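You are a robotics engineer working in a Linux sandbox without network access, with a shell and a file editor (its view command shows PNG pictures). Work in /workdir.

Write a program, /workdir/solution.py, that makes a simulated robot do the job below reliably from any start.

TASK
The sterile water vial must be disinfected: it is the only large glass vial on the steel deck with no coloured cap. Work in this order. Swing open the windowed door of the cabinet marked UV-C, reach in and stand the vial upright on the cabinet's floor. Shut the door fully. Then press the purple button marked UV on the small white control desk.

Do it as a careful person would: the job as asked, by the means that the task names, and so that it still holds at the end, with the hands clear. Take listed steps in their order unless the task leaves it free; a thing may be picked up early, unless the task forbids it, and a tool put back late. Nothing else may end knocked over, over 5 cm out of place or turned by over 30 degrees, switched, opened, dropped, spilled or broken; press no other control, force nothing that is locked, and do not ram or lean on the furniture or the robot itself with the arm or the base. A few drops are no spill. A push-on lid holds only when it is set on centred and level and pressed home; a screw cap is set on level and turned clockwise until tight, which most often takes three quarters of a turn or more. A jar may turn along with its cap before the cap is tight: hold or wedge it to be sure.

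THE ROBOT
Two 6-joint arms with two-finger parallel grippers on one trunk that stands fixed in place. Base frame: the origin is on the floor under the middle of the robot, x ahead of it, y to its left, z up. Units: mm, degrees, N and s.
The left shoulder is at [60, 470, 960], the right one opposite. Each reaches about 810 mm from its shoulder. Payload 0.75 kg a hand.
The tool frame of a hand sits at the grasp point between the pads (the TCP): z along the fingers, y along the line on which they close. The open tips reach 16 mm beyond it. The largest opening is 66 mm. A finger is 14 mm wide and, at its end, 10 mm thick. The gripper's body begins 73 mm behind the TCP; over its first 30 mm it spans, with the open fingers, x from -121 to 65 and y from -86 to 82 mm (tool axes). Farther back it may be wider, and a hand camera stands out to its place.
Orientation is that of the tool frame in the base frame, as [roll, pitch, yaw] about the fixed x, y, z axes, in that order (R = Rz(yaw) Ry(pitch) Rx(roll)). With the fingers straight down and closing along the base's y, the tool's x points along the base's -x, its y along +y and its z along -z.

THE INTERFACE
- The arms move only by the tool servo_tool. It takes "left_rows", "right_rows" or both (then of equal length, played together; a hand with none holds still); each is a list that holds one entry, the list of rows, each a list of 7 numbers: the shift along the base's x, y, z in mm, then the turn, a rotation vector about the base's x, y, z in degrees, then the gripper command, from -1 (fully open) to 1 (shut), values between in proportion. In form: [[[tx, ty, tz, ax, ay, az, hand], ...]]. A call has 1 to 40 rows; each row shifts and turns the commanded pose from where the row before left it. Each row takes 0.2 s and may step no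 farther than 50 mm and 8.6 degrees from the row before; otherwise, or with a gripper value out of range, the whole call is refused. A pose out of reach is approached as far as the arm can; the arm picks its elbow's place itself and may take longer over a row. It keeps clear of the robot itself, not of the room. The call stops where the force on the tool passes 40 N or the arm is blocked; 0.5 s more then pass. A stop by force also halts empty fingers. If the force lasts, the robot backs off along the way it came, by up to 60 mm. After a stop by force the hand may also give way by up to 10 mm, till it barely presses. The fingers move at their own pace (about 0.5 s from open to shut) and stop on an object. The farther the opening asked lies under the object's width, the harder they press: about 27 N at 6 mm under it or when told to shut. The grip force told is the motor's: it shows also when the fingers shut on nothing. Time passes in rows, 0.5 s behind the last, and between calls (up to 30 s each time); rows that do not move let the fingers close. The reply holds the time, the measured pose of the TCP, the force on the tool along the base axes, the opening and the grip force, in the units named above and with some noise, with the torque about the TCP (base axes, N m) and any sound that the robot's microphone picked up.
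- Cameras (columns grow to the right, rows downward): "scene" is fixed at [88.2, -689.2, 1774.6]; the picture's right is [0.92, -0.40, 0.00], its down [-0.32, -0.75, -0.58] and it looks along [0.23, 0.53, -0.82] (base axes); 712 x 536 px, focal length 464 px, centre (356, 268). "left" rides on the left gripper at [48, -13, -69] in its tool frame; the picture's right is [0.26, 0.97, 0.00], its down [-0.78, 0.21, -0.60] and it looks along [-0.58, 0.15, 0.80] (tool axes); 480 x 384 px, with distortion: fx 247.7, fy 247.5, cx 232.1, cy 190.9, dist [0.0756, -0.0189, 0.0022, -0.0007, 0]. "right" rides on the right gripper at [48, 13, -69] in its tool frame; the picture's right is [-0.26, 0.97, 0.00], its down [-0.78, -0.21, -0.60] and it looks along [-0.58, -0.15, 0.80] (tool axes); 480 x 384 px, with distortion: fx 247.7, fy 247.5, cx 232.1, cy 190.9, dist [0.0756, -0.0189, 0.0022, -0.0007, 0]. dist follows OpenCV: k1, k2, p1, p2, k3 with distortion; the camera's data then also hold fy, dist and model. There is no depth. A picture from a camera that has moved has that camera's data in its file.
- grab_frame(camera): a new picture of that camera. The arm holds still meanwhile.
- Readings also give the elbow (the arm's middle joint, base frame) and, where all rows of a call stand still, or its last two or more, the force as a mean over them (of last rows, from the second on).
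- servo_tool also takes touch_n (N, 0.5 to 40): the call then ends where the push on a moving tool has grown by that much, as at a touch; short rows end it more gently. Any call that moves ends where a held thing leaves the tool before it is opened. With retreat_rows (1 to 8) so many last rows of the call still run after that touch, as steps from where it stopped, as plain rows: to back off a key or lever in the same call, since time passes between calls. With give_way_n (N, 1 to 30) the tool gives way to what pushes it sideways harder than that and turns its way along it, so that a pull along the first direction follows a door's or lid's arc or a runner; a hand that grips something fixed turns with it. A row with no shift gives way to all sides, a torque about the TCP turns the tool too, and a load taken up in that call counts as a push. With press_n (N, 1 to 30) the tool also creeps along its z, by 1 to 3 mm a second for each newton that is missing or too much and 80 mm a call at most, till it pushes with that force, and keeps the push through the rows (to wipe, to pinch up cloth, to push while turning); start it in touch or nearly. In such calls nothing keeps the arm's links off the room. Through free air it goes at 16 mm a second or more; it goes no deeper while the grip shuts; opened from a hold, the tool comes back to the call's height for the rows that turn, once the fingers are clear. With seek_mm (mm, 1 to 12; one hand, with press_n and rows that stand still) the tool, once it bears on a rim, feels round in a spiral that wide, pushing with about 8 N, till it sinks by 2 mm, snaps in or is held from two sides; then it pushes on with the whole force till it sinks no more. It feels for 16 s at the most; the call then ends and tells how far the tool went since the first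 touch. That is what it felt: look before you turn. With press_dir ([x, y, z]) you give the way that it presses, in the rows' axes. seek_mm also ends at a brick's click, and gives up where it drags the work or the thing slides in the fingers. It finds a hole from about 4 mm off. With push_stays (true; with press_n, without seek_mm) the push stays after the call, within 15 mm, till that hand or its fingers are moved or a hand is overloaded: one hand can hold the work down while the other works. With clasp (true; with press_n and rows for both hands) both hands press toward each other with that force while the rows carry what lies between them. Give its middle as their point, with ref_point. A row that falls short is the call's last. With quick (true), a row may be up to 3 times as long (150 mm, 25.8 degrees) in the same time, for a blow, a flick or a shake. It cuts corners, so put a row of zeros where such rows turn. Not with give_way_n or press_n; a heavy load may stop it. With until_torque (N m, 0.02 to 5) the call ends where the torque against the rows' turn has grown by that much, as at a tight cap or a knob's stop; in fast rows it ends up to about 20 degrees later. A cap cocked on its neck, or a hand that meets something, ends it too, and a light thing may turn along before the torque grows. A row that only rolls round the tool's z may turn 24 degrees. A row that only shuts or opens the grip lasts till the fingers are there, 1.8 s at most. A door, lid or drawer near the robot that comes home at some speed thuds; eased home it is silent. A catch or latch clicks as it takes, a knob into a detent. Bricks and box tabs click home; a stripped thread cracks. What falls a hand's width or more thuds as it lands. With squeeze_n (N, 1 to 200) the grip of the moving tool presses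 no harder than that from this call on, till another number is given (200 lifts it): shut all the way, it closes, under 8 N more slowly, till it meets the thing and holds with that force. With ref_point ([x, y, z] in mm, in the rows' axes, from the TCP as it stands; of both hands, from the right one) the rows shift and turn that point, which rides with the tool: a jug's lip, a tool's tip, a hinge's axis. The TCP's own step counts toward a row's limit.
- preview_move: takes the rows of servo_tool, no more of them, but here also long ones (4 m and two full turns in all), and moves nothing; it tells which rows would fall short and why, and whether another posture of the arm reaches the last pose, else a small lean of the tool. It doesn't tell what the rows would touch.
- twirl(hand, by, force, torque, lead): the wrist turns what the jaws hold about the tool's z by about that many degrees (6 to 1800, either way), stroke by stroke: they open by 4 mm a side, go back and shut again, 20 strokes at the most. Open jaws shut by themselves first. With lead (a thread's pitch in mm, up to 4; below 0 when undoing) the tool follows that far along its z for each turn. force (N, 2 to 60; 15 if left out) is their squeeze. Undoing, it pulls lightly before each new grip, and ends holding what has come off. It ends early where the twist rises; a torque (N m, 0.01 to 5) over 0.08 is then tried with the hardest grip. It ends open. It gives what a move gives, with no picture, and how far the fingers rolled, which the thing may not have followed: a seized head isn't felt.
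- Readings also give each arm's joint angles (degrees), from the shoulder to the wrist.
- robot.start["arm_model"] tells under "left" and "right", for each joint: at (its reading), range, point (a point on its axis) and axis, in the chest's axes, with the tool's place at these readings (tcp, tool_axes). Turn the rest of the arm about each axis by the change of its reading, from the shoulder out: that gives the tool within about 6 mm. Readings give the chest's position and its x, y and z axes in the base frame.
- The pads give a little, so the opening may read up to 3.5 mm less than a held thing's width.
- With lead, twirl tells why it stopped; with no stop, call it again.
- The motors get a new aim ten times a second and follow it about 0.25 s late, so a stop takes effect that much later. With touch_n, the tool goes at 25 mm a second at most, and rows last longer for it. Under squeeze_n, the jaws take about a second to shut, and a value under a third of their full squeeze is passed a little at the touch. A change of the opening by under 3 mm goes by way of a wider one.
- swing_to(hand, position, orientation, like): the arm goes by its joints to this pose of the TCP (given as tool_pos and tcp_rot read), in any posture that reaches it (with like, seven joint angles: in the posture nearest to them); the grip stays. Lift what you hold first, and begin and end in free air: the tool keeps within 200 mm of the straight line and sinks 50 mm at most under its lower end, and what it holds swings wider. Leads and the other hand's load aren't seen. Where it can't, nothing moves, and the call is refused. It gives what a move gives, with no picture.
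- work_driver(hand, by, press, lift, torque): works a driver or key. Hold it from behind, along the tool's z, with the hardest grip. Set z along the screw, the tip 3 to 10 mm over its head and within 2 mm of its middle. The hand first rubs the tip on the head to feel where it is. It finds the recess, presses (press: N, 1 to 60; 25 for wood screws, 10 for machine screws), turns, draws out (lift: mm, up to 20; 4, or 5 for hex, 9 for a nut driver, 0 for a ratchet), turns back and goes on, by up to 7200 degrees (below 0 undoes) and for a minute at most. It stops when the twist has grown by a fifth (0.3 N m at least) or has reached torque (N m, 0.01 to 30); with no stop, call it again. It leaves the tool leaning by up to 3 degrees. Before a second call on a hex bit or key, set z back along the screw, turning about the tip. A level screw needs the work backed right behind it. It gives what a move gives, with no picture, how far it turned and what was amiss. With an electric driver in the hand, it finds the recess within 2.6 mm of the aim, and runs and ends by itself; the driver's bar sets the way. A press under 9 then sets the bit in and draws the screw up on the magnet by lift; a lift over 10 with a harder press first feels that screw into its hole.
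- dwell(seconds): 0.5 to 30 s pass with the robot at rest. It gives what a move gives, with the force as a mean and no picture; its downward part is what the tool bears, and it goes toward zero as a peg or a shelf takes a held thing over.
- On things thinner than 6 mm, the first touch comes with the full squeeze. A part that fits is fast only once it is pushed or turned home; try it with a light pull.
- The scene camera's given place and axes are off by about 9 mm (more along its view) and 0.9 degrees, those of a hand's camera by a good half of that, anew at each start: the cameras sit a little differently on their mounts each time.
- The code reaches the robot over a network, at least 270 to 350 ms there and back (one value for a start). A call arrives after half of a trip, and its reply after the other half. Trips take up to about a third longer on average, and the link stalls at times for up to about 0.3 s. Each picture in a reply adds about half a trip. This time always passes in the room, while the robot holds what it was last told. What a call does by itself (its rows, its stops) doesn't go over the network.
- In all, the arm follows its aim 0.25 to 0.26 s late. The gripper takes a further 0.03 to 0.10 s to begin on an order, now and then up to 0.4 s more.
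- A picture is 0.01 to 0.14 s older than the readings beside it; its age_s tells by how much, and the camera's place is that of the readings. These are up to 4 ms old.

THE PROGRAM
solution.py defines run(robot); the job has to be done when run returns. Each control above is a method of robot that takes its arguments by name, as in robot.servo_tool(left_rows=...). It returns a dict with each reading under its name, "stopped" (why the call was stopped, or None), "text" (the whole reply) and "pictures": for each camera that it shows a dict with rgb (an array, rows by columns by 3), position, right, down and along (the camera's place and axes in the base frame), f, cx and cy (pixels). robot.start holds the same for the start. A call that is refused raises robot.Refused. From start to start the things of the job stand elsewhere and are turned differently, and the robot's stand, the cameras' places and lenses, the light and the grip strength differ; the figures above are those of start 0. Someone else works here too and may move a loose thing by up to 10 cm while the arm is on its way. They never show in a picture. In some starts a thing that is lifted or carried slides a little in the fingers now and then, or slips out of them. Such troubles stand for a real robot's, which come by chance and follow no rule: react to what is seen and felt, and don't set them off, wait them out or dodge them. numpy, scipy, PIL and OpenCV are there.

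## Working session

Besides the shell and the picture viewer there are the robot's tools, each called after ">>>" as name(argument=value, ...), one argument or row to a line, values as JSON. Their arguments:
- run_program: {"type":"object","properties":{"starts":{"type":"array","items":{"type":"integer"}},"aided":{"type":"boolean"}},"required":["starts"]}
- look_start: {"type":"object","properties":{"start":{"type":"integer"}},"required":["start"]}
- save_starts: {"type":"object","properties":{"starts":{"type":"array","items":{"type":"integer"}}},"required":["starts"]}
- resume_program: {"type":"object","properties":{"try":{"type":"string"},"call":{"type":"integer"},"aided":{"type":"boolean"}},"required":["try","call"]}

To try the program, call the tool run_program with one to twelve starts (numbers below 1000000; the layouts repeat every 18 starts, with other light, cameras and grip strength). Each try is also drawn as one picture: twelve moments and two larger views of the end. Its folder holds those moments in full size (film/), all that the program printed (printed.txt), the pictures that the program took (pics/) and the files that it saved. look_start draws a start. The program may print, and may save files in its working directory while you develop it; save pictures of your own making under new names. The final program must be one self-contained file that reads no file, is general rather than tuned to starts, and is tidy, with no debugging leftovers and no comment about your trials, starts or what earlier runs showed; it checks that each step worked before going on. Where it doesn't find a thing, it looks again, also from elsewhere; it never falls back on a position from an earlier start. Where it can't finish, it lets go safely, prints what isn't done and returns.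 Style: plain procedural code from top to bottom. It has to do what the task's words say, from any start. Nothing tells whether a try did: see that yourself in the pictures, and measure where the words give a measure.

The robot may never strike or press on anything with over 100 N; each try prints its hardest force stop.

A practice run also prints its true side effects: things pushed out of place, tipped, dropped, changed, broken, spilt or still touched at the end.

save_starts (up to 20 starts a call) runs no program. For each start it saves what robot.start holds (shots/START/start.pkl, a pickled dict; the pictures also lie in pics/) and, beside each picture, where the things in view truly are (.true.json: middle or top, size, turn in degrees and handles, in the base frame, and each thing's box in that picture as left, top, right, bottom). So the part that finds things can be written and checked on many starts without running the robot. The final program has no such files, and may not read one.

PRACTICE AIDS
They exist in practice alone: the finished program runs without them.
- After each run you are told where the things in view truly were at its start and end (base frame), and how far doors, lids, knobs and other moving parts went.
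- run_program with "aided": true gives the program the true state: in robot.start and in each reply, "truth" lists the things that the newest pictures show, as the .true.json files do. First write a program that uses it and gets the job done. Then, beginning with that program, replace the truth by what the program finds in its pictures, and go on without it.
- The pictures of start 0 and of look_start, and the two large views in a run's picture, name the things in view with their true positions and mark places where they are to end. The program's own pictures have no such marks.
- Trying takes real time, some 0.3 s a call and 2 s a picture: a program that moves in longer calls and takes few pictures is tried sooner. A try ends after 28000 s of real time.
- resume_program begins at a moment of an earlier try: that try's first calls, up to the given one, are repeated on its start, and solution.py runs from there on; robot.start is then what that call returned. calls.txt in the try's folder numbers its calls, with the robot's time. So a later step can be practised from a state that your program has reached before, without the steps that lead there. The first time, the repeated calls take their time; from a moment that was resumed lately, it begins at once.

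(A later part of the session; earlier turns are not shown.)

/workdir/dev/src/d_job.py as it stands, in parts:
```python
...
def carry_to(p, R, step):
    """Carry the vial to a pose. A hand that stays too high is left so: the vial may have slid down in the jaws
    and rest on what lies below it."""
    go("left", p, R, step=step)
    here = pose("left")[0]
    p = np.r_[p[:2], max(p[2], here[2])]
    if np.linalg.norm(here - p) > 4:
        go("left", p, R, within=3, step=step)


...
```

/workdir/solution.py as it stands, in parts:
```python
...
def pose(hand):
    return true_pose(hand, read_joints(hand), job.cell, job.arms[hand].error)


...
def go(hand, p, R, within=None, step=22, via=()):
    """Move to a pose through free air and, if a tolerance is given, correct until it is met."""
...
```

```bash
cd /workdir/dev; python - <<'E'
def sub(f,a,b):
    s=open('src/'+f).read(); assert s.count(a)==1,(f,a,s.count(a)); open('src/'+f,'w').write(s.replace(a,b))
sub('d_job.py','''    """Carry the vial to a pose. A hand that stays too high is left so: the vial may have slid down in the jaws
    and rest on what lies below it."""
    go("left", p, R, step=step)
    here = pose("left")[0]
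    p = np.r_[p[:2], max(p[2], here[2])]
    if np.linalg.norm(here - p) > 4:
        go("left", p, R, within=3, step=step)
''','''    """Carry the vial to a pose. A hand that is still too high after one correction is left so: the vial may
    have slid down in the jaws and rest on what lies below it."""
    for _ in range(2):
        go("left", p, R, step=step)
        here = pose("left")[0]
        if np.linalg.norm(here - p) < 3:
            return
    go("left", np.r_[p[:2], max(p[2], here[2])], R, within=3, step=step)
''')
s=open('src/bb_vial.py').read().replace('trials','nearby');open('src/bb_vial.py','w').write(s)
E
timeout 400 python mock.py "[494]" "[-185,-285]" 2; cat src/*.py > ../solution.py; python -m py_compile ../solution.py; sed -n '/^# -* the cell and the door/,$p' ../solution.py | sed -n '/^def move_vial/,$p'
```

```text
494 -185 {'ok': 2} x 86 bend (26, 'face_door', 'r') elbow (54, 'stand_vial_inside', 'l')
494 -285 {'ok': 2} x 71 bend (22, 'face_door', 'r') elbow (43, 'stand_vial_inside', 'l')
def move_vial(carry, *how):
    """Take the vial and carry it. If it slips out of the grip on the way, let it stand where it is."""
    try:
        take_vial()
        carry(*how)
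    except Trouble:
        if not has_lost_hold("left"):
            raise
        set_jaws("left", WIDE)


def clear_doorway():
    """Make sure that the vial stands clear of the door's swing."""
    for _ in range(4):
        if np.hypot(*find_vial()[:2]) > DOOR_SWEEP:
            rest_left(1)
            return
        move_vial(carry_aside)
    raise Trouble("the vial stands in the door's way")


def draw_back(lead):
    """Draw the hand back from the vial, which should stand in the cabinet this far ahead of it, and look.
    Returns where the vial stands, or None."""
    p, R = pose("left")
    R = facing(yaw_of(R), 20)
    go("left", p - 55 * heading(R) + 3 * UP, R, step=8)
    set_jaws("left", WIDE)
    best, best_score = None, 0.33
    for back, reach in ((55, 15), (75, 15), (95, 48)):
        go("left", np.r_[(p - back * heading(R))[:2], FLOOR_Z + min(back, 75) + 10], R, step=8)
        foot, score = vial_near(look("left"), np.r_[(p + lead * heading(R))[:2], FLOOR_Z], reach)
        if score > best_score:
            best, best_score = foot, score
        if best_score > 0.42:
            break
    return best


def push_deeper(foot):
    """Slide the standing vial away from the sill with the fingertips, low down so that it does not tip."""
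    goal, R = plan_reach(29, 20)
    goal = goal + R[:, 1] * ((foot - goal) @ R[:, 1])
    while joints_for("left", goal, R)[1] > 68:
        goal = goal - heading(R)
    set_jaws("left", 22)
    go("left", foot + 29 * UP - 55 * heading(R), R, within=3, step=8)
    go("left", goal, R, step=5)


def stand_vial_inside():
    """Bring the vial into the cabinet, see that it stands well inside, and take the hand out."""
    for attempt in range(5):
        move_vial(carry_in, attempt < 2)
        if pose("left")[0][0] < -20:
            continue
        foot = draw_back(job.grip[0])
        if foot is not None and foot[0] < 70:
            push_deeper(foot)
            foot = draw_back(35)
        p, R = pose("left")
        go("left", (-130, 330, 980), facing(-5, 20), via=[(doorway(p, R) + 20 * UP, R)])
        if foot is not None and foot[0] > 45:
            rest_left(1)
            return
    raise Trouble("the vial did not come to stand in the cabinet")


# ---------------------------------------------------------------- the button

def press_uv():
    """Press the purple button with the shut fingertips until it clicks, and see that the lamps come on."""
    dark = window_glow(look("right"))
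    R = facing(0, 65)
    touch = UV_BUTTON + 2 * UP - R @ [9, 0, 16]
    for _ in range(3):
        go("left", touch + [-70, 0, 110], R)
        calibrate(look("left"))
        set_jaws("left", 0)
        go("left", touch + 35 * UP, R, within=3)
        go("left", touch + 10 * UP, R, within=2.5, step=6)
        clicks = job.clicks
        for depth in (10, 16, 22):
            if glide("left", [(touch - depth * UP, R)], 3, learn=False) or job.clicks > clicks:
                break
        go("left", touch + 35 * UP, R, step=10)
        set_jaws("left", WIDE)
        go("left", *LOOKOUT)
        if window_glow(look("right")) > 1.4 * dark:
            return
    raise Trouble("the lamps did not come on")


# ---------------------------------------------------------------- the job

def begin(robot):
    """Start from the readings as they are told, with nothing measured yet."""
    job.robot, job.reply = robot, robot.start
    job.cell, job.sightings, job.arms, job.door_open, job.clicks = np.zeros(4), [], {}, False, 0
    for hand in SIDE:
        p, R = read_pose(hand)
        eye, axes = camera_as_read(robot.start["pictures"][hand])
        mount = R.T @ (eye - p), R.T @ axes
        bend = 1 if robot.start[hand + "_joint angles"][5] > 0 else -1
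        job.arms[hand] = SimpleNamespace(bend=bend, width=WIDE, holding=0, error=np.zeros(12),
                                         told_mount=mount, mount=mount, mount_quality=0.6)
        start_afresh(hand)


def let_go():
    """Set down the vial if it is held, open both hands and draw them back."""
    p, R = pose("left")
    try:
        if job.arms["left"].holding and not has_lost_hold("left"):
            set_down(p, yaw_of(R), FLOOR_Z if p[0] > 15 else DECK_Z)
        set_jaws("left", WIDE)
        if p[2] < 930:
            go("left", p - 60 * heading(R) + 25 * UP, R, step=10)
        if job.arms["right"].holding:
            leave_handle()
    except (Trouble, job.robot.Refused) as trouble:
        print(f"The hands could not be drawn back: {trouble}.")
        for hand in SIDE:
            set_jaws(hand, WIDE)


def run(robot):
    begin(robot)
    steps = [("find the cabinet", find_cell), ("find its door", face_door), ("find the vial", clear_doorway),
             ("open the door", open_door), ("stand the vial inside", stand_vial_inside),
             ("shut the door", shut_door), ("press the UV button", press_uv)]
    for done, (_, step) in enumerate(steps):
        try:
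            step()
        except (Trouble, robot.Refused) as trouble:
            print(f"Stopped: {trouble}. Not done: {', '.join(name for name, _ in steps[done:])}.")
            let_go()
            return
    print("The vial stands in the cabinet, the door is shut and the UV lamps are on.")
```

>>> run_program(
  starts=[200001,200002,200003,200004,200005,200006,200007,200008,200009,200010,200011,200012],
)

```text
start 200001: the program ran to its end; ended at 203 s after 102 calls; force stops 0; side effects: none; picture: runs/028_start200001/film.png
truly, at the start (base frame, mm): ultraviolet cabinet door middle [500.0, 15.0, 930.0], turned to 0.0 degrees (shut 0.0, open 120.0); sterile water vial middle [376.0, 460.0, 833.0], turned 132.0 degrees; ultraviolet start button middle [511.0, 287.0, 822.0], slid to -0.0 (shut 0.0, open 4.0); label print button middle [511.0, 246.0, 822.0], slid to -0.0 (shut 0.0, open 4.0); carousel index button middle [511.0, 327.0, 822.0], slid to -0.0 (shut 0.0, open 4.0); right mixer button middle [511.0, 368.0, 822.0], slid to -0.0 (shut 0.0, open 4.0); left mixer button middle [511.0, 409.0, 822.0], slid to -0.0 (shut 0.0, open 4.0); mix time dial middle [573.0, 310.0, 828.0], turned to -60.0 degrees (shut -60.0, open 60.0); spray bottle trigger middle [695.0, 310.0, 960.0], turned to -0.0 degrees (shut 0.0, open 20.0); cell power switch middle [583.0, 400.0, 838.0], turned to 22.0 degrees (shut -22.0, open 22.0); flip cap middle [553.0, 532.0, 893.0], turned -96.0 degrees
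truly, at the end (base frame, mm): ultraviolet cabinet door middle [500.0, 15.0, 930.0], turned to 0.0 degrees (shut 0.0, open 120.0); ultraviolet start button middle [511.0, 287.0, 822.0], slid to -0.0 (shut 0.0, open 4.0); carousel index button middle [511.0, 327.0, 822.0], slid to -0.0 (shut 0.0, open 4.0); label print button middle [511.0, 246.0, 822.0], slid to -0.0 (shut 0.0, open 4.0); right mixer button middle [511.0, 368.0, 822.0], slid to -0.0 (shut 0.0, open 4.0); left mixer button middle [511.0, 409.0, 822.0], slid to -0.0 (shut 0.0, open 4.0); mix time dial middle [573.0, 310.0, 828.0], turned to -60.0 degrees (shut -60.0, open 60.0); cell power switch middle [583.0, 400.0, 838.0], turned to 22.0 degrees (shut -22.0, open 22.0); flip cap middle [553.0, 532.0, 893.0], turned -96.0 degrees; spray bottle trigger middle [695.0, 310.0, 960.0], turned to -0.0 degrees (shut 0.0, open 20.0); large meropenem vial middle [553.0, 532.0, 837.0], turned -96.0 degrees; flip cap middle [564.0, 600.0, 893.0], turned -111.0 degrees
truly, parts that move: ultraviolet cabinet door turns from 0 (shut) to 120 (open) degrees: 0 at the start, 0 to 81 on the way, 0 at the end; ultraviolet start button slides from 0 (shut) to 4 (open) mm: -0 at the start, -0 to 4 on the way, -0 at the end; label print button slides from 0 (shut) to 4 (open) mm: -0 at the start, -0 to -0 on the way, -0 at the end; carousel index button slides from 0 (shut) to 4 (open) mm: -0 at the start, -0 to -0 on the way, -0 at the end; right mixer button slides from 0 (shut) to 4 (open) mm: -0 at the start, -0 to -0 on the way, -0 at the end; left mixer button slides from 0 (shut) to 4 (open) mm: -0 at the start, -0 to -0 on the way, -0 at the end; mix time dial turns from -60 (shut) to 60 (open) degrees: -60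 at the start, -60 to -60 on the way, -60 at the end; spray bottle trigger turns from 0 (shut) to 20 (open) degrees: -0 at the start, -0 to -0 on the way, -0 at the end
The vial stands in the cabinet, the door is shut and the UV lamps are on.

start 200002: the program ran to its end; ended at 228 s after 113 calls; force stops 0; side effects: none; picture: runs/028_start200002/film.png
truly, at the start (base frame, mm): ultraviolet cabinet door middle [500.0, -135.0, 930.0], turned to 0.0 degrees (shut 0.0, open 120.0); sterile water vial middle [446.0, 241.0, 833.0], turned 21.0 degrees; ultraviolet start button middle [511.0, 137.0, 822.0], slid to -0.0 (shut 0.0, open 4.0); label print button middle [511.0, 96.0, 822.0], slid to -0.0 (shut 0.0, open 4.0); carousel index button middle [511.0, 177.0, 822.0], slid to -0.0 (shut 0.0, open 4.0); right mixer button middle [511.0, 218.0, 822.0], slid to -0.0 (shut 0.0, open 4.0); left mixer button middle [511.0, 259.0, 822.0], slid to -0.0 (shut 0.0, open 4.0); mix time dial middle [573.0, 160.0, 828.0], turned to -60.0 degrees (shut -60.0, open 60.0); cell power switch middle [583.0, 250.0, 838.0], turned to 22.0 degrees (shut -22.0, open 22.0); spray bottle trigger middle [695.0, 160.0, 960.0], turned to -0.0 degrees (shut 0.0, open 20.0)
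truly, at the end (base frame, mm): ultraviolet cabinet door middle [500.0, -135.0, 930.0], turned to -0.0 degrees (shut 0.0, open 120.0); ultraviolet start button middle [511.0, 137.0, 822.0], slid to -0.0 (shut 0.0, open 4.0); carousel index button middle [511.0, 177.0, 822.0], slid to -0.0 (shut 0.0, open 4.0); label print button middle [511.0, 96.0, 822.0], slid to -0.0 (shut 0.0, open 4.0); right mixer button middle [511.0, 218.0, 822.0], slid to -0.0 (shut 0.0, open 4.0); left mixer button middle [511.0, 259.0, 822.0], slid to -0.0 (shut 0.0, open 4.0); mix time dial middle [573.0, 160.0, 828.0], turned to -60.0 degrees (shut -60.0, open 60.0); cell power switch middle [583.0, 250.0, 838.0], turned to 22.0 degrees (shut -22.0, open 22.0); flip cap middle [553.0, 382.0, 893.0], turned -96.0 degrees; spray bottle trigger middle [695.0, 160.0, 960.0], turned to -0.0 degrees (shut 0.0, open 20.0); large meropenem vial middle [553.0, 382.0, 837.0], turned -96.0 degrees; flip cap middle [564.0, 450.0, 893.0], turned -111.0 degrees
truly, parts that move: ultraviolet cabinet door turns from 0 (shut) to 120 (open) degrees: 0 at the start, 0 to 79.9 on the way, -0 at the end; ultraviolet start button slides from 0 (shut) to 4 (open) mm: -0 at the start, -0 to 4 on the way, -0 at the end; label print button slides from 0 (shut) to 4 (open) mm: -0 at the start, -0 to -0 on the way, -0 at the end; carousel index button slides from 0 (shut) to 4 (open) mm: -0 at the start, -0 to -0 on the way, -0 at the end; right mixer button slides from 0 (shut) to 4 (open) mm: -0 at the start, -0 to -0 on the way, -0 at the end; left mixer button slides from 0 (shut) to 4 (open) mm: -0 at the start, -0 to -0 on the way, -0 at the end; mix time dial turns from -60 (shut) to 60 (open) degrees: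 -60 at the start, -60 to -60 on the way, -60 at the end; cell power switch turns from -22 (shut) to 22 (open) degrees: 22 at the start, 22 to 22 on the way, 22 at the end
The vial stands in the cabinet, the door is shut and the UV lamps are on.

start 200003: the program ran to its end; ended at 204 s after 99 calls; force stops 0; side effects: none; picture: runs/028_start200003/film.png
truly, at the start (base frame, mm): ultraviolet cabinet door middle [500.0, -35.0, 930.0], turned to 0.0 degrees (shut 0.0, open 120.0); sterile water vial middle [337.0, 431.0, 833.0], turned -79.0 degrees; ultraviolet start button middle [511.0, 236.0, 822.0], slid to -0.0 (shut 0.0, open 4.0); label print button middle [511.0, 196.0, 822.0], slid to -0.0 (shut 0.0, open 4.0); carousel index button middle [511.0, 277.0, 822.0], slid to -0.0 (shut 0.0, open 4.0); right mixer button middle [511.0, 318.0, 822.0], slid to -0.0 (shut 0.0, open 4.0); left mixer button middle [511.0, 359.0, 822.0], slid to -0.0 (shut 0.0, open 4.0); mix time dial middle [573.0, 260.0, 828.0], turned to -60.0 degrees (shut -60.0, open 60.0); spray bottle trigger middle [695.0, 260.0, 960.0], turned to -0.0 degrees (shut 0.0, open 20.0); cell power switch middle [583.0, 350.0, 838.0], turned to 22.0 degrees (shut -22.0, open 22.0)
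truly, at the end (base frame, mm): ultraviolet cabinet door middle [500.0, -35.0, 930.0], turned to -0.0 degrees (shut 0.0, open 120.0); ultraviolet start button middle [511.0, 236.0, 822.0], slid to -0.0 (shut 0.0, open 4.0); carousel index button middle [511.0, 277.0, 822.0], slid to -0.0 (shut 0.0, open 4.0); label print button middle [511.0, 196.0, 822.0], slid to -0.0 (shut 0.0, open 4.0); right mixer button middle [511.0, 318.0, 822.0], slid to -0.0 (shut 0.0, open 4.0); left mixer button middle [511.0, 359.0, 822.0], slid to -0.0 (shut 0.0, open 4.0); mix time dial middle [573.0, 260.0, 828.0], turned to -60.0 degrees (shut -60.0, open 60.0); cell power switch middle [583.0, 350.0, 838.0], turned to 22.0 degrees (shut -22.0, open 22.0); flip cap middle [553.0, 482.0, 893.0], turned -96.0 degrees; spray bottle trigger middle [695.0, 260.0, 960.0], turned to -0.0 degrees (shut 0.0, open 20.0); large meropenem vial middle [553.0, 482.0, 837.0], turned -96.0 degrees; flip cap middle [564.0, 550.0, 893.0], turned -111.0 degrees
truly, parts that move: ultraviolet cabinet door turns from 0 (shut) to 120 (open) degrees: 0 at the start, 0 to 80.8 on the way, -0 at the end; ultraviolet start button slides from 0 (shut) to 4 (open) mm: -0 at the start, -0 to 4 on the way, -0 at the end; label print button slides from 0 (shut) to 4 (open) mm: -0 at the start, -0 to -0 on the way, -0 at the end; carousel index button slides from 0 (shut) to 4 (open) mm: -0 at the start, -0 to -0 on the way, -0 at the end; right mixer button slides from 0 (shut) to 4 (open) mm: -0 at the start, -0 to -0 on the way, -0 at the end; left mixer button slides from 0 (shut) to 4 (open) mm: -0 at the start, -0 to -0 on the way, -0 at the end; mix time dial turns from -60 (shut) to 60 (open) degrees: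 -60 at the start, -60 to -60 on the way, -60 at the end; spray bottle trigger turns from 0 (shut) to 20 (open) degrees: -0 at the start, -0 to -0 on the way, -0 at the end
The vial stands in the cabinet, the door is shut and the UV lamps are on.

start 200004: the program ran to its end; ended at 195 s after 100 calls; force stops 0; side effects: none; picture: runs/028_start200004/film.png
truly, at the start (base frame, mm): ultraviolet cabinet door middle [500.0, 15.0, 930.0], turned to 0.0 degrees (shut 0.0, open 120.0); sterile water vial middle [407.0, 402.0, 833.0], turned 118.0 degrees; ultraviolet start button middle [511.0, 286.0, 822.0], slid to -0.0 (shut 0.0, open 4.0); label print button middle [511.0, 246.0, 822.0], slid to -0.0 (shut 0.0, open 4.0); carousel index button middle [511.0, 327.0, 822.0], slid to -0.0 (shut 0.0, open 4.0); right mixer button middle [511.0, 368.0, 822.0], slid to -0.0 (shut 0.0, open 4.0); mix time dial middle [573.0, 310.0, 828.0], turned to -60.0 degrees (shut -60.0, open 60.0); left mixer button middle [511.0, 409.0, 822.0], slid to -0.0 (shut 0.0, open 4.0); spray bottle trigger middle [695.0, 310.0, 960.0], turned to -0.0 degrees (shut 0.0, open 20.0); cell power switch middle [583.0, 400.0, 838.0], turned to 22.0 degrees (shut -22.0, open 22.0); flip cap middle [553.0, 532.0, 893.0], turned -96.0 degrees; spray bottle middle [700.0, 280.0, 892.0], turned -80.0 degrees
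truly, at the end (base frame, mm): ultraviolet cabinet door middle [500.0, 15.0, 930.0], turned to 0.0 degrees (shut 0.0, open 120.0); ultraviolet start button middle [511.0, 286.0, 822.0], slid to -0.0 (shut 0.0, open 4.0); carousel index button middle [511.0, 327.0, 822.0], slid to -0.0 (shut 0.0, open 4.0); label print button middle [511.0, 246.0, 822.0], slid to -0.0 (shut 0.0, open 4.0); right mixer button middle [511.0, 368.0, 822.0], slid to -0.0 (shut 0.0, open 4.0); left mixer button middle [511.0, 409.0, 822.0], slid to -0.0 (shut 0.0, open 4.0); mix time dial middle [573.0, 310.0, 828.0], turned to -60.0 degrees (shut -60.0, open 60.0); cell power switch middle [583.0, 400.0, 838.0], turned to 22.0 degrees (shut -22.0, open 22.0); flip cap middle [553.0, 532.0, 893.0], turned -96.0 degrees; spray bottle trigger middle [695.0, 310.0, 960.0], turned to -0.0 degrees (shut 0.0, open 20.0); large meropenem vial middle [553.0, 532.0, 837.0], turned -96.0 degrees; flip cap middle [564.0, 600.0, 893.0], turned -111.0 degrees
truly, parts that move: ultraviolet cabinet door turns from 0 (shut) to 120 (open) degrees: 0 at the start, 0 to 81.3 on the way, 0 at the end; ultraviolet start button slides from 0 (shut) to 4 (open) mm: -0 at the start, -0 to 4 on the way, -0 at the end; label print button slides from 0 (shut) to 4 (open) mm: -0 at the start, -0 to -0 on the way, -0 at the end; carousel index button slides from 0 (shut) to 4 (open) mm: -0 at the start, -0 to -0 on the way, -0 at the end; right mixer button slides from 0 (shut) to 4 (open) mm: -0 at the start, -0 to -0 on the way, -0 at the end; mix time dial turns from -60 (shut) to 60 (open) degrees: -60 at the start, -60 to -60 on the way, -60 at the end; left mixer button slides from 0 (shut) to 4 (open) mm: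 -0 at the start, -0 to -0 on the way, -0 at the end; spray bottle trigger turns from 0 (shut) to 20 (open) degrees: -0 at the start, -0 to -0 on the way, -0 at the end
The vial stands in the cabinet, the door is shut and the UV lamps are on.

start 200005: the program ran to its end; ended at 213 s after 111 calls; force stops 0; side effects: none; picture: runs/028_start200005/film.png
truly, at the start (base frame, mm): ultraviolet cabinet door middle [500.0, -35.0, 930.0], turned to 0.0 degrees (shut 0.0, open 120.0); sterile water vial middle [418.0, 237.0, 833.0], turned 99.0 degrees; ultraviolet start button middle [511.0, 237.0, 822.0], slid to -0.0 (shut 0.0, open 4.0); carousel index button middle [511.0, 277.0, 822.0], slid to -0.0 (shut 0.0, open 4.0); right mixer button middle [511.0, 318.0, 822.0], slid to -0.0 (shut 0.0, open 4.0); left mixer button middle [511.0, 359.0, 822.0], slid to -0.0 (shut 0.0, open 4.0); label print button middle [511.0, 196.0, 822.0], slid to -0.0 (shut 0.0, open 4.0); mix time dial middle [573.0, 260.0, 828.0], turned to -60.0 degrees (shut -60.0, open 60.0); cell power switch middle [583.0, 350.0, 838.0], turned to 22.0 degrees (shut -22.0, open 22.0); spray bottle trigger middle [695.0, 260.0, 960.0], turned to -0.0 degrees (shut 0.0, open 20.0); large meropenem vial middle [553.0, 482.0, 837.0], turned -96.0 degrees; spray bottle middle [700.0, 230.0, 892.0], turned -80.0 degrees; steel vial tray middle [550.0, 550.0, 789.0], turned -89.0 degrees; large vancomycin vial middle [563.0, 618.0, 837.0], turned -89.0 degrees
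truly, at the end (base frame, mm): ultraviolet cabinet door middle [500.0, -35.0, 930.0], turned to -0.0 degrees (shut 0.0, open 120.0); ultraviolet start button middle [511.0, 237.0, 822.0], slid to -0.0 (shut 0.0, open 4.0); carousel index button middle [511.0, 277.0, 822.0], slid to -0.0 (shut 0.0, open 4.0); label print button middle [511.0, 196.0, 822.0], slid to -0.0 (shut 0.0, open 4.0); right mixer button middle [511.0, 318.0, 822.0], slid to -0.0 (shut 0.0, open 4.0); left mixer button middle [511.0, 359.0, 822.0], slid to -0.0 (shut 0.0, open 4.0); mix time dial middle [573.0, 260.0, 828.0], turned to -60.0 degrees (shut -60.0, open 60.0); cell power switch middle [583.0, 350.0, 838.0], turned to 22.0 degrees (shut -22.0, open 22.0); flip cap middle [553.0, 482.0, 893.0], turned -96.0 degrees; spray bottle trigger middle [695.0, 260.0, 960.0], turned to -0.0 degrees (shut 0.0, open 20.0); large meropenem vial middle [553.0, 482.0, 837.0], turned -96.0 degrees; flip cap middle [564.0, 550.0, 893.0], turned -111.0 degrees
truly, parts that move: ultraviolet cabinet door turns from 0 (shut) to 120 (open) degrees: 0 at the start, 0 to 80.2 on the way, -0 at the end; ultraviolet start button slides from 0 (shut) to 4 (open) mm: -0 at the start, -0 to 4 on the way, -0 at the end; carousel index button slides from 0 (shut) to 4 (open) mm: -0 at the start, -0 to -0 on the way, -0 at the end; right mixer button slides from 0 (shut) to 4 (open) mm: -0 at the start, -0 to -0 on the way, -0 at the end; left mixer button slides from 0 (shut) to 4 (open) mm: -0 at the start, -0 to -0 on the way, -0 at the end; label print button slides from 0 (shut) to 4 (open) mm: -0 at the start, -0 to -0 on the way, -0 at the end; mix time dial turns from -60 (shut) to 60 (open) degrees: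 -60 at the start, -60 to -60 on the way, -60 at the end; cell power switch turns from -22 (shut) to 22 (open) degrees: 22 at the start, 22 to 22 on the way, 22 at the end
The vial stands in the cabinet, the door is shut and the UV lamps are on.

start 200006: the program ran to its end; ended at 201 s after 98 calls; force stops 0; side effects: none; picture: runs/028_start200006/film.png
truly, at the start (base frame, mm): ultraviolet cabinet door middle [500.0, -35.0, 930.0], turned to 0.0 degrees (shut 0.0, open 120.0); sterile water vial middle [297.0, 225.0, 833.0], turned 67.0 degrees; ultraviolet start button middle [511.0, 236.0, 822.0], slid to -0.0 (shut 0.0, open 4.0); label print button middle [511.0, 196.0, 822.0], slid to -0.0 (shut 0.0, open 4.0); carousel index button middle [511.0, 277.0, 822.0], slid to -0.0 (shut 0.0, open 4.0); right mixer button middle [511.0, 318.0, 822.0], slid to -0.0 (shut 0.0, open 4.0); mix time dial middle [573.0, 260.0, 828.0], turned to -60.0 degrees (shut -60.0, open 60.0); left mixer button middle [511.0, 359.0, 822.0], slid to -0.0 (shut 0.0, open 4.0)
truly, at the end (base frame, mm): ultraviolet cabinet door middle [500.0, -35.0, 930.0], turned to -0.0 degrees (shut 0.0, open 120.0); ultraviolet start button middle [511.0, 236.0, 822.0], slid to -0.0 (shut 0.0, open 4.0); carousel index button middle [511.0, 277.0, 822.0], slid to -0.0 (shut 0.0, open 4.0); label print button middle [511.0, 196.0, 822.0], slid to -0.0 (shut 0.0, open 4.0); right mixer button middle [511.0, 318.0, 822.0], slid to -0.0 (shut 0.0, open 4.0); left mixer button middle [511.0, 359.0, 822.0], slid to -0.0 (shut 0.0, open 4.0); mix time dial middle [573.0, 260.0, 828.0], turned to -60.0 degrees (shut -60.0, open 60.0); cell power switch middle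 [583.0, 350.0, 838.0], turned to 22.0 degrees (shut -22.0, open 22.0); flip cap middle [553.0, 482.0, 893.0], turned -96.0 degrees; spray bottle trigger middle [695.0, 260.0, 960.0], turned to -0.0 degrees (shut 0.0, open 20.0); large meropenem vial middle [553.0, 482.0, 837.0], turned -96.0 degrees; flip cap middle [564.0, 550.0, 893.0], turned -111.0 degrees
truly, parts that move: ultraviolet cabinet door turns from 0 (shut) to 120 (open) degrees: 0 at the start, 0 to 80.1 on the way, -0 at the end; ultraviolet start button slides from 0 (shut) to 4 (open) mm: -0 at the start, -0 to 4 on the way, -0 at the end; label print button slides from 0 (shut) to 4 (open) mm: -0 at the start, -0 to -0 on the way, -0 at the end; carousel index button slides from 0 (shut) to 4 (open) mm: -0 at the start, -0 to -0 on the way, -0 at the end; right mixer button slides from 0 (shut) to 4 (open) mm: -0 at the start, -0 to -0 on the way, -0 at the end; mix time dial turns from -60 (shut) to 60 (open) degrees: -60 at the start, -60 to -60 on the way, -60 at the end; left mixer button slides from 0 (shut) to 4 (open) mm: -0 at the start, -0 to -0 on the way, -0 at the end; cell power switch turns from -22 (shut) to 22 (open) degrees: 22 at the start, 22 to 22 on the way, 22 at the end
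The vial stands in the cabinet, the door is shut and the UV lamps are on.

start 200007: the program ran to its end; ended at 220 s after 111 calls; force stops 0; side effects: none; picture: runs/028_start200007/film.png
truly, at the start (base frame, mm): ultraviolet cabinet door middle [550.0, -85.0, 930.0], turned to 0.0 degrees (shut 0.0, open 120.0); sterile water vial middle [422.0, 336.0, 833.0], turned -135.0 degrees; ultraviolet start button middle [561.0, 187.0, 822.0], slid to -0.0 (shut 0.0, open 4.0); carousel index button middle [561.0, 227.0, 822.0], slid to -0.0 (shut 0.0, open 4.0); right mixer button middle [561.0, 268.0, 822.0], slid to -0.0 (shut 0.0, open 4.0); label print button middle [561.0, 146.0, 822.0], slid to -0.0 (shut 0.0, open 4.0); left mixer button middle [561.0, 309.0, 822.0], slid to -0.0 (shut 0.0, open 4.0); mix time dial middle [623.0, 210.0, 828.0], turned to -60.0 degrees (shut -60.0, open 60.0); cell power switch middle [633.0, 300.0, 838.0], turned to 22.0 degrees (shut -22.0, open 22.0); flip cap middle [603.0, 432.0, 893.0], turned -96.0 degrees; large meropenem vial middle [603.0, 432.0, 837.0], turned -96.0 degrees; spray bottle trigger middle [745.0, 210.0, 960.0], turned to -0.0 degrees (shut 0.0, open 20.0); flip cap middle [614.0, 500.0, 893.0], turned -111.0 degrees; spray bottle middle [750.0, 180.0, 892.0], turned -80.0 degrees; right cell drawer middle [390.0, 80.0, 635.0], slid to 0.0 (shut 0.0, open 360.0); large ampicillin vial middle [614.0, 500.0, 837.0], turned -111.0 degrees
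truly, at the end (base frame, mm): ultraviolet cabinet door middle [550.0, -85.0, 930.0], turned to -0.0 degrees (shut 0.0, open 120.0); ultraviolet start button middle [561.0, 187.0, 822.0], slid to -0.0 (shut 0.0, open 4.0); carousel index button middle [561.0, 227.0, 822.0], slid to -0.0 (shut 0.0, open 4.0); label print button middle [561.0, 146.0, 822.0], slid to -0.0 (shut 0.0, open 4.0); right mixer button middle [561.0, 268.0, 822.0], slid to -0.0 (shut 0.0, open 4.0); left mixer button middle [561.0, 309.0, 822.0], slid to -0.0 (shut 0.0, open 4.0); mix time dial middle [623.0, 210.0, 828.0], turned to -60.0 degrees (shut -60.0, open 60.0); cell power switch middle [633.0, 300.0, 838.0], turned to 22.0 degrees (shut -22.0, open 22.0); flip cap middle [603.0, 432.0, 893.0], turned -96.0 degrees; spray bottle trigger middle [745.0, 210.0, 960.0], turned to -0.0 degrees (shut 0.0, open 20.0); large meropenem vial middle [603.0, 432.0, 837.0], turned -96.0 degrees; flip cap middle [614.0, 500.0, 893.0], turned -111.0 degrees
truly, parts that move: ultraviolet cabinet door turns from 0 (shut) to 120 (open) degrees: 0 at the start, 0 to 80.4 on the way, -0 at the end; ultraviolet start button slides from 0 (shut) to 4 (open) mm: -0 at the start, -0 to 4 on the way, -0 at the end; carousel index button slides from 0 (shut) to 4 (open) mm: -0 at the start, -0 to -0 on the way, -0 at the end; right mixer button slides from 0 (shut) to 4 (open) mm: -0 at the start, -0 to -0 on the way, -0 at the end; label print button slides from 0 (shut) to 4 (open) mm: -0 at the start, -0 to -0 on the way, -0 at the end; left mixer button slides from 0 (shut) to 4 (open) mm: -0 at the start, -0 to -0 on the way, -0 at the end; mix time dial turns from -60 (shut) to 60 (open) degrees: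 -60 at the start, -60 to -60 on the way, -60 at the end; cell power switch turns from -22 (shut) to 22 (open) degrees: 22 at the start, 22 to 22 on the way, 22 at the end
The vial stands in the cabinet, the door is shut and the UV lamps are on.

start 200008: the program ran to its end; ended at 287 s after 141 calls; force stops 0; side effects: none; picture: runs/028_start200008/film.png
truly, at the start (base frame, mm): ultraviolet cabinet door middle [500.0, -35.0, 930.0], turned to 0.0 degrees (shut 0.0, open 120.0); sterile water vial middle [301.0, 167.0, 833.0], turned -48.0 degrees; ultraviolet start button middle [511.0, 237.0, 822.0], slid to -0.0 (shut 0.0, open 4.0); label print button middle [511.0, 196.0, 822.0], slid to -0.0 (shut 0.0, open 4.0); carousel index button middle [511.0, 277.0, 822.0], slid to -0.0 (shut 0.0, open 4.0); right mixer button middle [511.0, 318.0, 822.0], slid to -0.0 (shut 0.0, open 4.0); mix time dial middle [573.0, 260.0, 828.0], turned to -60.0 degrees (shut -60.0, open 60.0); left mixer button middle [511.0, 359.0, 822.0], slid to -0.0 (shut 0.0, open 4.0); cell power switch middle [583.0, 350.0, 838.0], turned to 22.0 degrees (shut -22.0, open 22.0); spray bottle trigger middle [695.0, 260.0, 960.0], turned to -0.0 degrees (shut 0.0, open 20.0); spray bottle middle [700.0, 230.0, 892.0], turned -80.0 degrees; flip cap middle [553.0, 482.0, 893.0], turned -96.0 degrees
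truly, at the end (base frame, mm): ultraviolet cabinet door middle [500.0, -35.0, 930.0], turned to -0.0 degrees (shut 0.0, open 120.0); ultraviolet start button middle [511.0, 237.0, 822.0], slid to -0.0 (shut 0.0, open 4.0); carousel index button middle [511.0, 277.0, 822.0], slid to -0.0 (shut 0.0, open 4.0); label print button middle [511.0, 196.0, 822.0], slid to -0.0 (shut 0.0, open 4.0); right mixer button middle [511.0, 318.0, 822.0], slid to -0.0 (shut 0.0, open 4.0); left mixer button middle [511.0, 359.0, 822.0], slid to -0.0 (shut 0.0, open 4.0); mix time dial middle [573.0, 260.0, 828.0], turned to -60.0 degrees (shut -60.0, open 60.0); cell power switch middle [583.0, 350.0, 838.0], turned to 22.0 degrees (shut -22.0, open 22.0); flip cap middle [553.0, 482.0, 893.0], turned -96.0 degrees; spray bottle trigger middle [695.0, 260.0, 960.0], turned to -0.0 degrees (shut 0.0, open 20.0); large meropenem vial middle [553.0, 482.0, 837.0], turned -96.0 degrees; flip cap middle [564.0, 550.0, 893.0], turned -111.0 degrees
truly, parts that move: ultraviolet cabinet door turns from 0 (shut) to 120 (open) degrees: 0 at the start, 0 to 80.5 on the way, -0 at the end; ultraviolet start button slides from 0 (shut) to 4 (open) mm: -0 at the start, -0 to 4 on the way, -0 at the end; label print button slides from 0 (shut) to 4 (open) mm: -0 at the start, -0 to -0 on the way, -0 at the end; carousel index button slides from 0 (shut) to 4 (open) mm: -0 at the start, -0 to -0 on the way, -0 at the end; right mixer button slides from 0 (shut) to 4 (open) mm: -0 at the start, -0 to -0 on the way, -0 at the end; mix time dial turns from -60 (shut) to 60 (open) degrees: -60 at the start, -60 to -60 on the way, -60 at the end; left mixer button slides from 0 (shut) to 4 (open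) mm: -0 at the start, -0 to -0 on the way, -0 at the end; cell power switch turns from -22 (shut) to 22 (open) degrees: 22 at the start, 22 to 22 on the way, 22 at the end
The vial stands in the cabinet, the door is shut and the UV lamps are on.

start 200009: the program ran to its end; ended at 221 s after 107 calls; force stops 0; side effects: none; picture: runs/028_start200009/film.png
truly, at the start (base frame, mm): ultraviolet cabinet door middle [550.0, -85.0, 930.0], turned to 0.0 degrees (shut 0.0, open 120.0); sterile water vial middle [347.0, 162.0, 833.0], turned -103.0 degrees; ultraviolet start button middle [561.0, 187.0, 822.0], slid to -0.0 (shut 0.0, open 4.0); label print button middle [561.0, 146.0, 822.0], slid to -0.0 (shut 0.0, open 4.0); carousel index button middle [561.0, 227.0, 822.0], slid to -0.0 (shut 0.0, open 4.0); right mixer button middle [561.0, 268.0, 822.0], slid to -0.0 (shut 0.0, open 4.0); left mixer button middle [561.0, 309.0, 822.0], slid to -0.0 (shut 0.0, open 4.0); mix time dial middle [623.0, 210.0, 828.0], turned to -60.0 degrees (shut -60.0, open 60.0)
truly, at the end (base frame, mm): ultraviolet cabinet door middle [550.0, -85.0, 930.0], turned to 0.0 degrees (shut 0.0, open 120.0); ultraviolet start button middle [561.0, 187.0, 822.0], slid to -0.0 (shut 0.0, open 4.0); carousel index button middle [561.0, 227.0, 822.0], slid to -0.0 (shut 0.0, open 4.0); label print button middle [561.0, 146.0, 822.0], slid to -0.0 (shut 0.0, open 4.0); right mixer button middle [561.0, 268.0, 822.0], slid to -0.0 (shut 0.0, open 4.0); left mixer button middle [561.0, 309.0, 822.0], slid to -0.0 (shut 0.0, open 4.0); mix time dial middle [623.0, 210.0, 828.0], turned to -60.0 degrees (shut -60.0, open 60.0); cell power switch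 middle [633.0, 300.0, 838.0], turned to 22.0 degrees (shut -22.0, open 22.0); flip cap middle [603.0, 432.0, 893.0], turned -96.0 degrees; spray bottle trigger middle [745.0, 210.0, 960.0], turned to -0.0 degrees (shut 0.0, open 20.0); large meropenem vial middle [603.0, 432.0, 837.0], turned -96.0 degrees; flip cap middle [614.0, 500.0, 893.0], turned -111.0 degrees
truly, parts that move: ultraviolet cabinet door turns from 0 (shut) to 120 (open) degrees: 0 at the start, 0 to 80.9 on the way, 0 at the end; ultraviolet start button slides from 0 (shut) to 4 (open) mm: -0 at the start, -0 to 4 on the way, -0 at the end; label print button slides from 0 (shut) to 4 (open) mm: -0 at the start, -0 to -0 on the way, -0 at the end; carousel index button slides from 0 (shut) to 4 (open) mm: -0 at the start, -0 to -0 on the way, -0 at the end; right mixer button slides from 0 (shut) to 4 (open) mm: -0 at the start, -0 to -0 on the way, -0 at the end; left mixer button slides from 0 (shut) to 4 (open) mm: -0 at the start, -0 to -0 on the way, -0 at the end; mix time dial turns from -60 (shut) to 60 (open) degrees: -60 at the start, -60 to -60 on the way, -60 at the end; cell power switch turns from -22 (shut) to 22 (open) degrees: 22 at the start, 22 to 22 on the way, 22 at the end
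The vial stands in the cabinet, the door is shut and the UV lamps are on.

start 200010: the program ran to its end; ended at 202 s after 101 calls; force stops 1, the hardest at 40 N; side effects: none; picture: runs/028_start200010/film.png
truly, at the start (base frame, mm): ultraviolet cabinet door middle [500.0, -35.0, 930.0], turned to 0.0 degrees (shut 0.0, open 120.0); sterile water vial middle [355.0, 323.0, 833.0], turned -21.0 degrees; ultraviolet start button middle [511.0, 236.0, 822.0], slid to -0.0 (shut 0.0, open 4.0); label print button middle [511.0, 196.0, 822.0], slid to -0.0 (shut 0.0, open 4.0); carousel index button middle [511.0, 277.0, 822.0], slid to -0.0 (shut 0.0, open 4.0); right mixer button middle [511.0, 318.0, 822.0], slid to -0.0 (shut 0.0, open 4.0); left mixer button middle [511.0, 359.0, 822.0], slid to -0.0 (shut 0.0, open 4.0); mix time dial middle [573.0, 260.0, 828.0], turned to -60.0 degrees (shut -60.0, open 60.0); cell power switch middle [583.0, 350.0, 838.0], turned to 22.0 degrees (shut -22.0, open 22.0); spray bottle trigger middle [695.0, 260.0, 960.0], turned to -0.0 degrees (shut 0.0, open 20.0)
truly, at the end (base frame, mm): ultraviolet cabinet door middle [500.0, -35.0, 930.0], turned to -0.0 degrees (shut 0.0, open 120.0); ultraviolet start button middle [511.0, 236.0, 822.0], slid to -0.0 (shut 0.0, open 4.0); carousel index button middle [511.0, 277.0, 822.0], slid to -0.0 (shut 0.0, open 4.0); label print button middle [511.0, 196.0, 822.0], slid to -0.0 (shut 0.0, open 4.0); right mixer button middle [511.0, 318.0, 822.0], slid to -0.0 (shut 0.0, open 4.0); left mixer button middle [511.0, 359.0, 822.0], slid to -0.0 (shut 0.0, open 4.0); mix time dial middle [573.0, 260.0, 828.0], turned to -60.0 degrees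 (shut -60.0, open 60.0); cell power switch middle [583.0, 350.0, 838.0], turned to 22.0 degrees (shut -22.0, open 22.0); flip cap middle [553.0, 482.0, 893.0], turned -96.0 degrees; spray bottle trigger middle [695.0, 260.0, 960.0], turned to -0.0 degrees (shut 0.0, open 20.0); large meropenem vial middle [553.0, 482.0, 837.0], turned -96.0 degrees; flip cap middle [564.0, 550.0, 893.0], turned -111.0 degrees
truly, parts that move: ultraviolet cabinet door turns from 0 (shut) to 120 (open) degrees: 0 at the start, 0 to 80.3 on the way, -0 at the end; ultraviolet start button slides from 0 (shut) to 4 (open) mm: -0 at the start, -0 to 3.2 on the way, -0 at the end; label print button slides from 0 (shut) to 4 (open) mm: -0 at the start, -0 to -0 on the way, -0 at the end; carousel index button slides from 0 (shut) to 4 (open) mm: -0 at the start, -0 to -0 on the way, -0 at the end; right mixer button slides from 0 (shut) to 4 (open) mm: -0 at the start, -0 to -0 on the way, -0 at the end; left mixer button slides from 0 (shut) to 4 (open) mm: -0 at the start, -0 to -0 on the way, -0 at the end; mix time dial turns from -60 (shut) to 60 (open) degrees: -60 at the start, -60 to -60 on the way, -60 at the end; cell power switch turns from -22 (shut) to 22 (open) degrees: 22 at the start, 22 to 22 on the way, 22 at the end
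The vial stands in the cabinet, the door is shut and the UV lamps are on.

start 200011: the program ran to its end; ended at 210 s after 109 calls; force stops 0; side effects: none; picture: runs/028_start200011/film.png
truly, at the start (base frame, mm): ultraviolet cabinet door middle [500.0, -135.0, 930.0], turned to 0.0 degrees (shut 0.0, open 120.0); sterile water vial middle [360.0, 124.0, 833.0], turned 31.0 degrees; ultraviolet start button middle [511.0, 137.0, 822.0], slid to -0.0 (shut 0.0, open 4.0); carousel index button middle [511.0, 177.0, 822.0], slid to -0.0 (shut 0.0, open 4.0); label print button middle [511.0, 96.0, 822.0], slid to -0.0 (shut 0.0, open 4.0); right mixer button middle [511.0, 218.0, 822.0], slid to -0.0 (shut 0.0, open 4.0); left mixer button middle [511.0, 259.0, 822.0], slid to -0.0 (shut 0.0, open 4.0); mix time dial middle [573.0, 160.0, 828.0], turned to -60.0 degrees (shut -60.0, open 60.0); cell power switch middle [583.0, 250.0, 838.0], turned to 22.0 degrees (shut -22.0, open 22.0); spray bottle trigger middle [695.0, 160.0, 960.0], turned to -0.0 degrees (shut 0.0, open 20.0); spray bottle middle [700.0, 130.0, 892.0], turned -80.0 degrees; flip cap middle [564.0, 450.0, 893.0], turned -111.0 degrees
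truly, at the end (base frame, mm): ultraviolet cabinet door middle [500.0, -135.0, 930.0], turned to -0.0 degrees (shut 0.0, open 120.0); ultraviolet start button middle [511.0, 137.0, 822.0], slid to -0.0 (shut 0.0, open 4.0); carousel index button middle [511.0, 177.0, 822.0], slid to -0.0 (shut 0.0, open 4.0); label print button middle [511.0, 96.0, 822.0], slid to -0.0 (shut 0.0, open 4.0); right mixer button middle [511.0, 218.0, 822.0], slid to -0.0 (shut 0.0, open 4.0); left mixer button middle [511.0, 259.0, 822.0], slid to -0.0 (shut 0.0, open 4.0); mix time dial middle [573.0, 160.0, 828.0], turned to -60.0 degrees (shut -60.0, open 60.0); cell power switch middle [583.0, 250.0, 838.0], turned to 22.0 degrees (shut -22.0, open 22.0); flip cap middle [553.0, 382.0, 893.0], turned -96.0 degrees; spray bottle trigger middle [695.0, 160.0, 960.0], turned to -0.0 degrees (shut 0.0, open 20.0); large meropenem vial middle [553.0, 382.0, 837.0], turned -96.0 degrees; flip cap middle [564.0, 450.0, 893.0], turned -111.0 degrees
truly, parts that move: ultraviolet cabinet door turns from 0 (shut) to 120 (open) degrees: 0 at the start, 0 to 80.8 on the way, -0 at the end; ultraviolet start button slides from 0 (shut) to 4 (open) mm: -0 at the start, -0 to 4 on the way, -0 at the end; carousel index button slides from 0 (shut) to 4 (open) mm: -0 at the start, -0 to -0 on the way, -0 at the end; label print button slides from 0 (shut) to 4 (open) mm: -0 at the start, -0 to -0 on the way, -0 at the end; right mixer button slides from 0 (shut) to 4 (open) mm: -0 at the start, -0 to -0 on the way, -0 at the end; left mixer button slides from 0 (shut) to 4 (open) mm: -0 at the start, -0 to -0 on the way, -0 at the end; mix time dial turns from -60 (shut) to 60 (open) degrees: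 -60 at the start, -60 to -60 on the way, -60 at the end; cell power switch turns from -22 (shut) to 22 (open) degrees: 22 at the start, 22 to 22 on the way, 22 at the end
The vial stands in the cabinet, the door is shut and the UV lamps are on.

start 200012: the program ran to its end; ended at 229 s after 109 calls; force stops 0; side effects: none; picture: runs/028_start200012/film.png
truly, at the start (base frame, mm): ultraviolet cabinet door middle [550.0, -85.0, 930.0], turned to 0.0 degrees (shut 0.0, open 120.0); sterile water vial middle [320.0, 153.0, 833.0], turned 89.0 degrees; ultraviolet start button middle [561.0, 187.0, 822.0], slid to -0.0 (shut 0.0, open 4.0); label print button middle [561.0, 146.0, 822.0], slid to -0.0 (shut 0.0, open 4.0); carousel index button middle [561.0, 227.0, 822.0], slid to -0.0 (shut 0.0, open 4.0); right mixer button middle [561.0, 268.0, 822.0], slid to -0.0 (shut 0.0, open 4.0); left mixer button middle [561.0, 309.0, 822.0], slid to -0.0 (shut 0.0, open 4.0); mix time dial middle [623.0, 210.0, 828.0], turned to -60.0 degrees (shut -60.0, open 60.0); cell power switch middle [633.0, 300.0, 838.0], turned to 22.0 degrees (shut -22.0, open 22.0); flip cap middle [603.0, 432.0, 893.0], turned -96.0 degrees; right cell drawer middle [390.0, 80.0, 635.0], slid to 0.0 (shut 0.0, open 360.0); spray bottle trigger middle [745.0, 210.0, 960.0], turned to -0.0 degrees (shut 0.0, open 20.0)
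truly, at the end (base frame, mm): ultraviolet cabinet door middle [550.0, -85.0, 930.0], turned to -0.0 degrees (shut 0.0, open 120.0); ultraviolet start button middle [561.0, 187.0, 822.0], slid to -0.0 (shut 0.0, open 4.0); carousel index button middle [561.0, 227.0, 822.0], slid to -0.0 (shut 0.0, open 4.0); label print button middle [561.0, 146.0, 822.0], slid to -0.0 (shut 0.0, open 4.0); right mixer button middle [561.0, 268.0, 822.0], slid to -0.0 (shut 0.0, open 4.0); left mixer button middle [561.0, 309.0, 822.0], slid to -0.0 (shut 0.0, open 4.0); mix time dial middle [623.0, 210.0, 828.0], turned to -60.0 degrees (shut -60.0, open 60.0); cell power switch middle [633.0, 300.0, 838.0], turned to 22.0 degrees (shut -22.0, open 22.0); flip cap middle [603.0, 432.0, 893.0], turned -96.0 degrees; spray bottle trigger middle [745.0, 210.0, 960.0], turned to -0.0 degrees (shut 0.0, open 20.0); large meropenem vial middle [603.0, 432.0, 837.0], turned -96.0 degrees; flip cap middle [614.0, 500.0, 893.0], turned -111.0 degrees
truly, parts that move: ultraviolet cabinet door turns from 0 (shut) to 120 (open) degrees: 0 at the start, 0 to 80.9 on the way, -0 at the end; ultraviolet start button slides from 0 (shut) to 4 (open) mm: -0 at the start, -0 to 4 on the way, -0 at the end; label print button slides from 0 (shut) to 4 (open) mm: -0 at the start, -0 to -0 on the way, -0 at the end; carousel index button slides from 0 (shut) to 4 (open) mm: -0 at the start, -0 to -0 on the way, -0 at the end; right mixer button slides from 0 (shut) to 4 (open) mm: -0 at the start, -0 to -0 on the way, -0 at the end; left mixer button slides from 0 (shut) to 4 (open) mm: -0 at the start, -0 to -0 on the way, -0 at the end; mix time dial turns from -60 (shut) to 60 (open) degrees: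 -60 at the start, -60 to -60 on the way, -60 at the end; cell power switch turns from -22 (shut) to 22 (open) degrees: 22 at the start, 22 to 22 on the way, 22 at the end
The vial stands in the cabinet, the door is shut and the UV lamps are on.
```

```bash
cd /workdir/runs; ls 028_start200010 028_start200010/film; ls 028_start200010/pics | tr '\n' ' '; echo; tail -22 028_start200010/calls.txt | cut -c1-250; echo; sed -n 50,72p 028_start200008/calls.txt | cut -c1-200
```

```text
028_start200010:
calls.txt
film
film.png
pics
printed.txt
solution.py

028_start200010/film:
00_0s.png
01_15s.png
02_35s.png
03_48s.png
04_69s.png
05_83s.png
06_103s.png
07_117s.png
08_139s.png
09_158s.png
10_189s.png
11_202s.png
000_left.json 000_left.png 000_right.json 000_right.png 000_scene.json 000_scene.png 002_left.json 002_left.png 005_right.json 005_right.png 007_left.json 007_left.png 010_left.json 010_left.png 012_left.json 012_left.png 021_right.json 021_right.png 023_right.json 023_right.png 025_right.json 025_right.png 030_left.json 030_left.png 033_left.json 033_left.png 047_left.json 047_left.png 050_left.json 050_left.png 057_left.json 057_left.png 062_left.json 062_left.png 064_left.json 064_left.png 067_left.json 067_left.png 069_left.json 069_left.png 073_left.json 073_left.png 077_left.json 077_left.png 083_left.json 083_left.png 097_left.json 097_left.png 113_left.json 113_left.png 115_right.json 115_right.png 117_left.json 117_left.png 127_right.json 127_right.png 
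80 154.3 s servo_tool
81 157.7 s swing_to
82 163.7 s servo_tool
83 165.9 s servo_tool
84 167.7 s servo_tool
85 169.9 s servo_tool
86 171.8 s servo_tool
87 174.8 s servo_tool
88 177.2 s servo_tool
89 177.6 s grab_frame
90 180.4 s servo_tool
91 180.8 s grab_frame
92 184.1 s servo_tool
93 184.3 s grab_frame
94 186.6 s servo_tool
95 188.6 s servo_tool
96 190.7 s servo_tool
97 193.3 s servo_tool
98 195.1 s servo_tool
99 197.1 s servo_tool
100 201.0 s servo_tool
101 201.3 s grab_frame

50 110.8 s servo_tool
51 111.1 s grab_frame
52 113.6 s servo_tool
53 113.9 s grab_frame
54 116.1 s servo_tool
55 117.7 s servo_tool
56 119.1 s servo_tool
57 120.3 s servo_tool
58 120.7 s grab_frame
59 125.7 s servo_tool
60 127.7 s servo_tool
61 128.9 s servo_tool
62 129.2 s grab_frame
63 132.1 s servo_tool
64 133.7 s servo_tool
65 135.0 s servo_tool
66 136.4 s servo_tool
67 137.8 s servo_tool
68 139.2 s servo_tool
69 140.7 s servo_tool
70 142.1 s servo_tool
71 143.9 s servo_tool
72 146.3 s servo_tool
```

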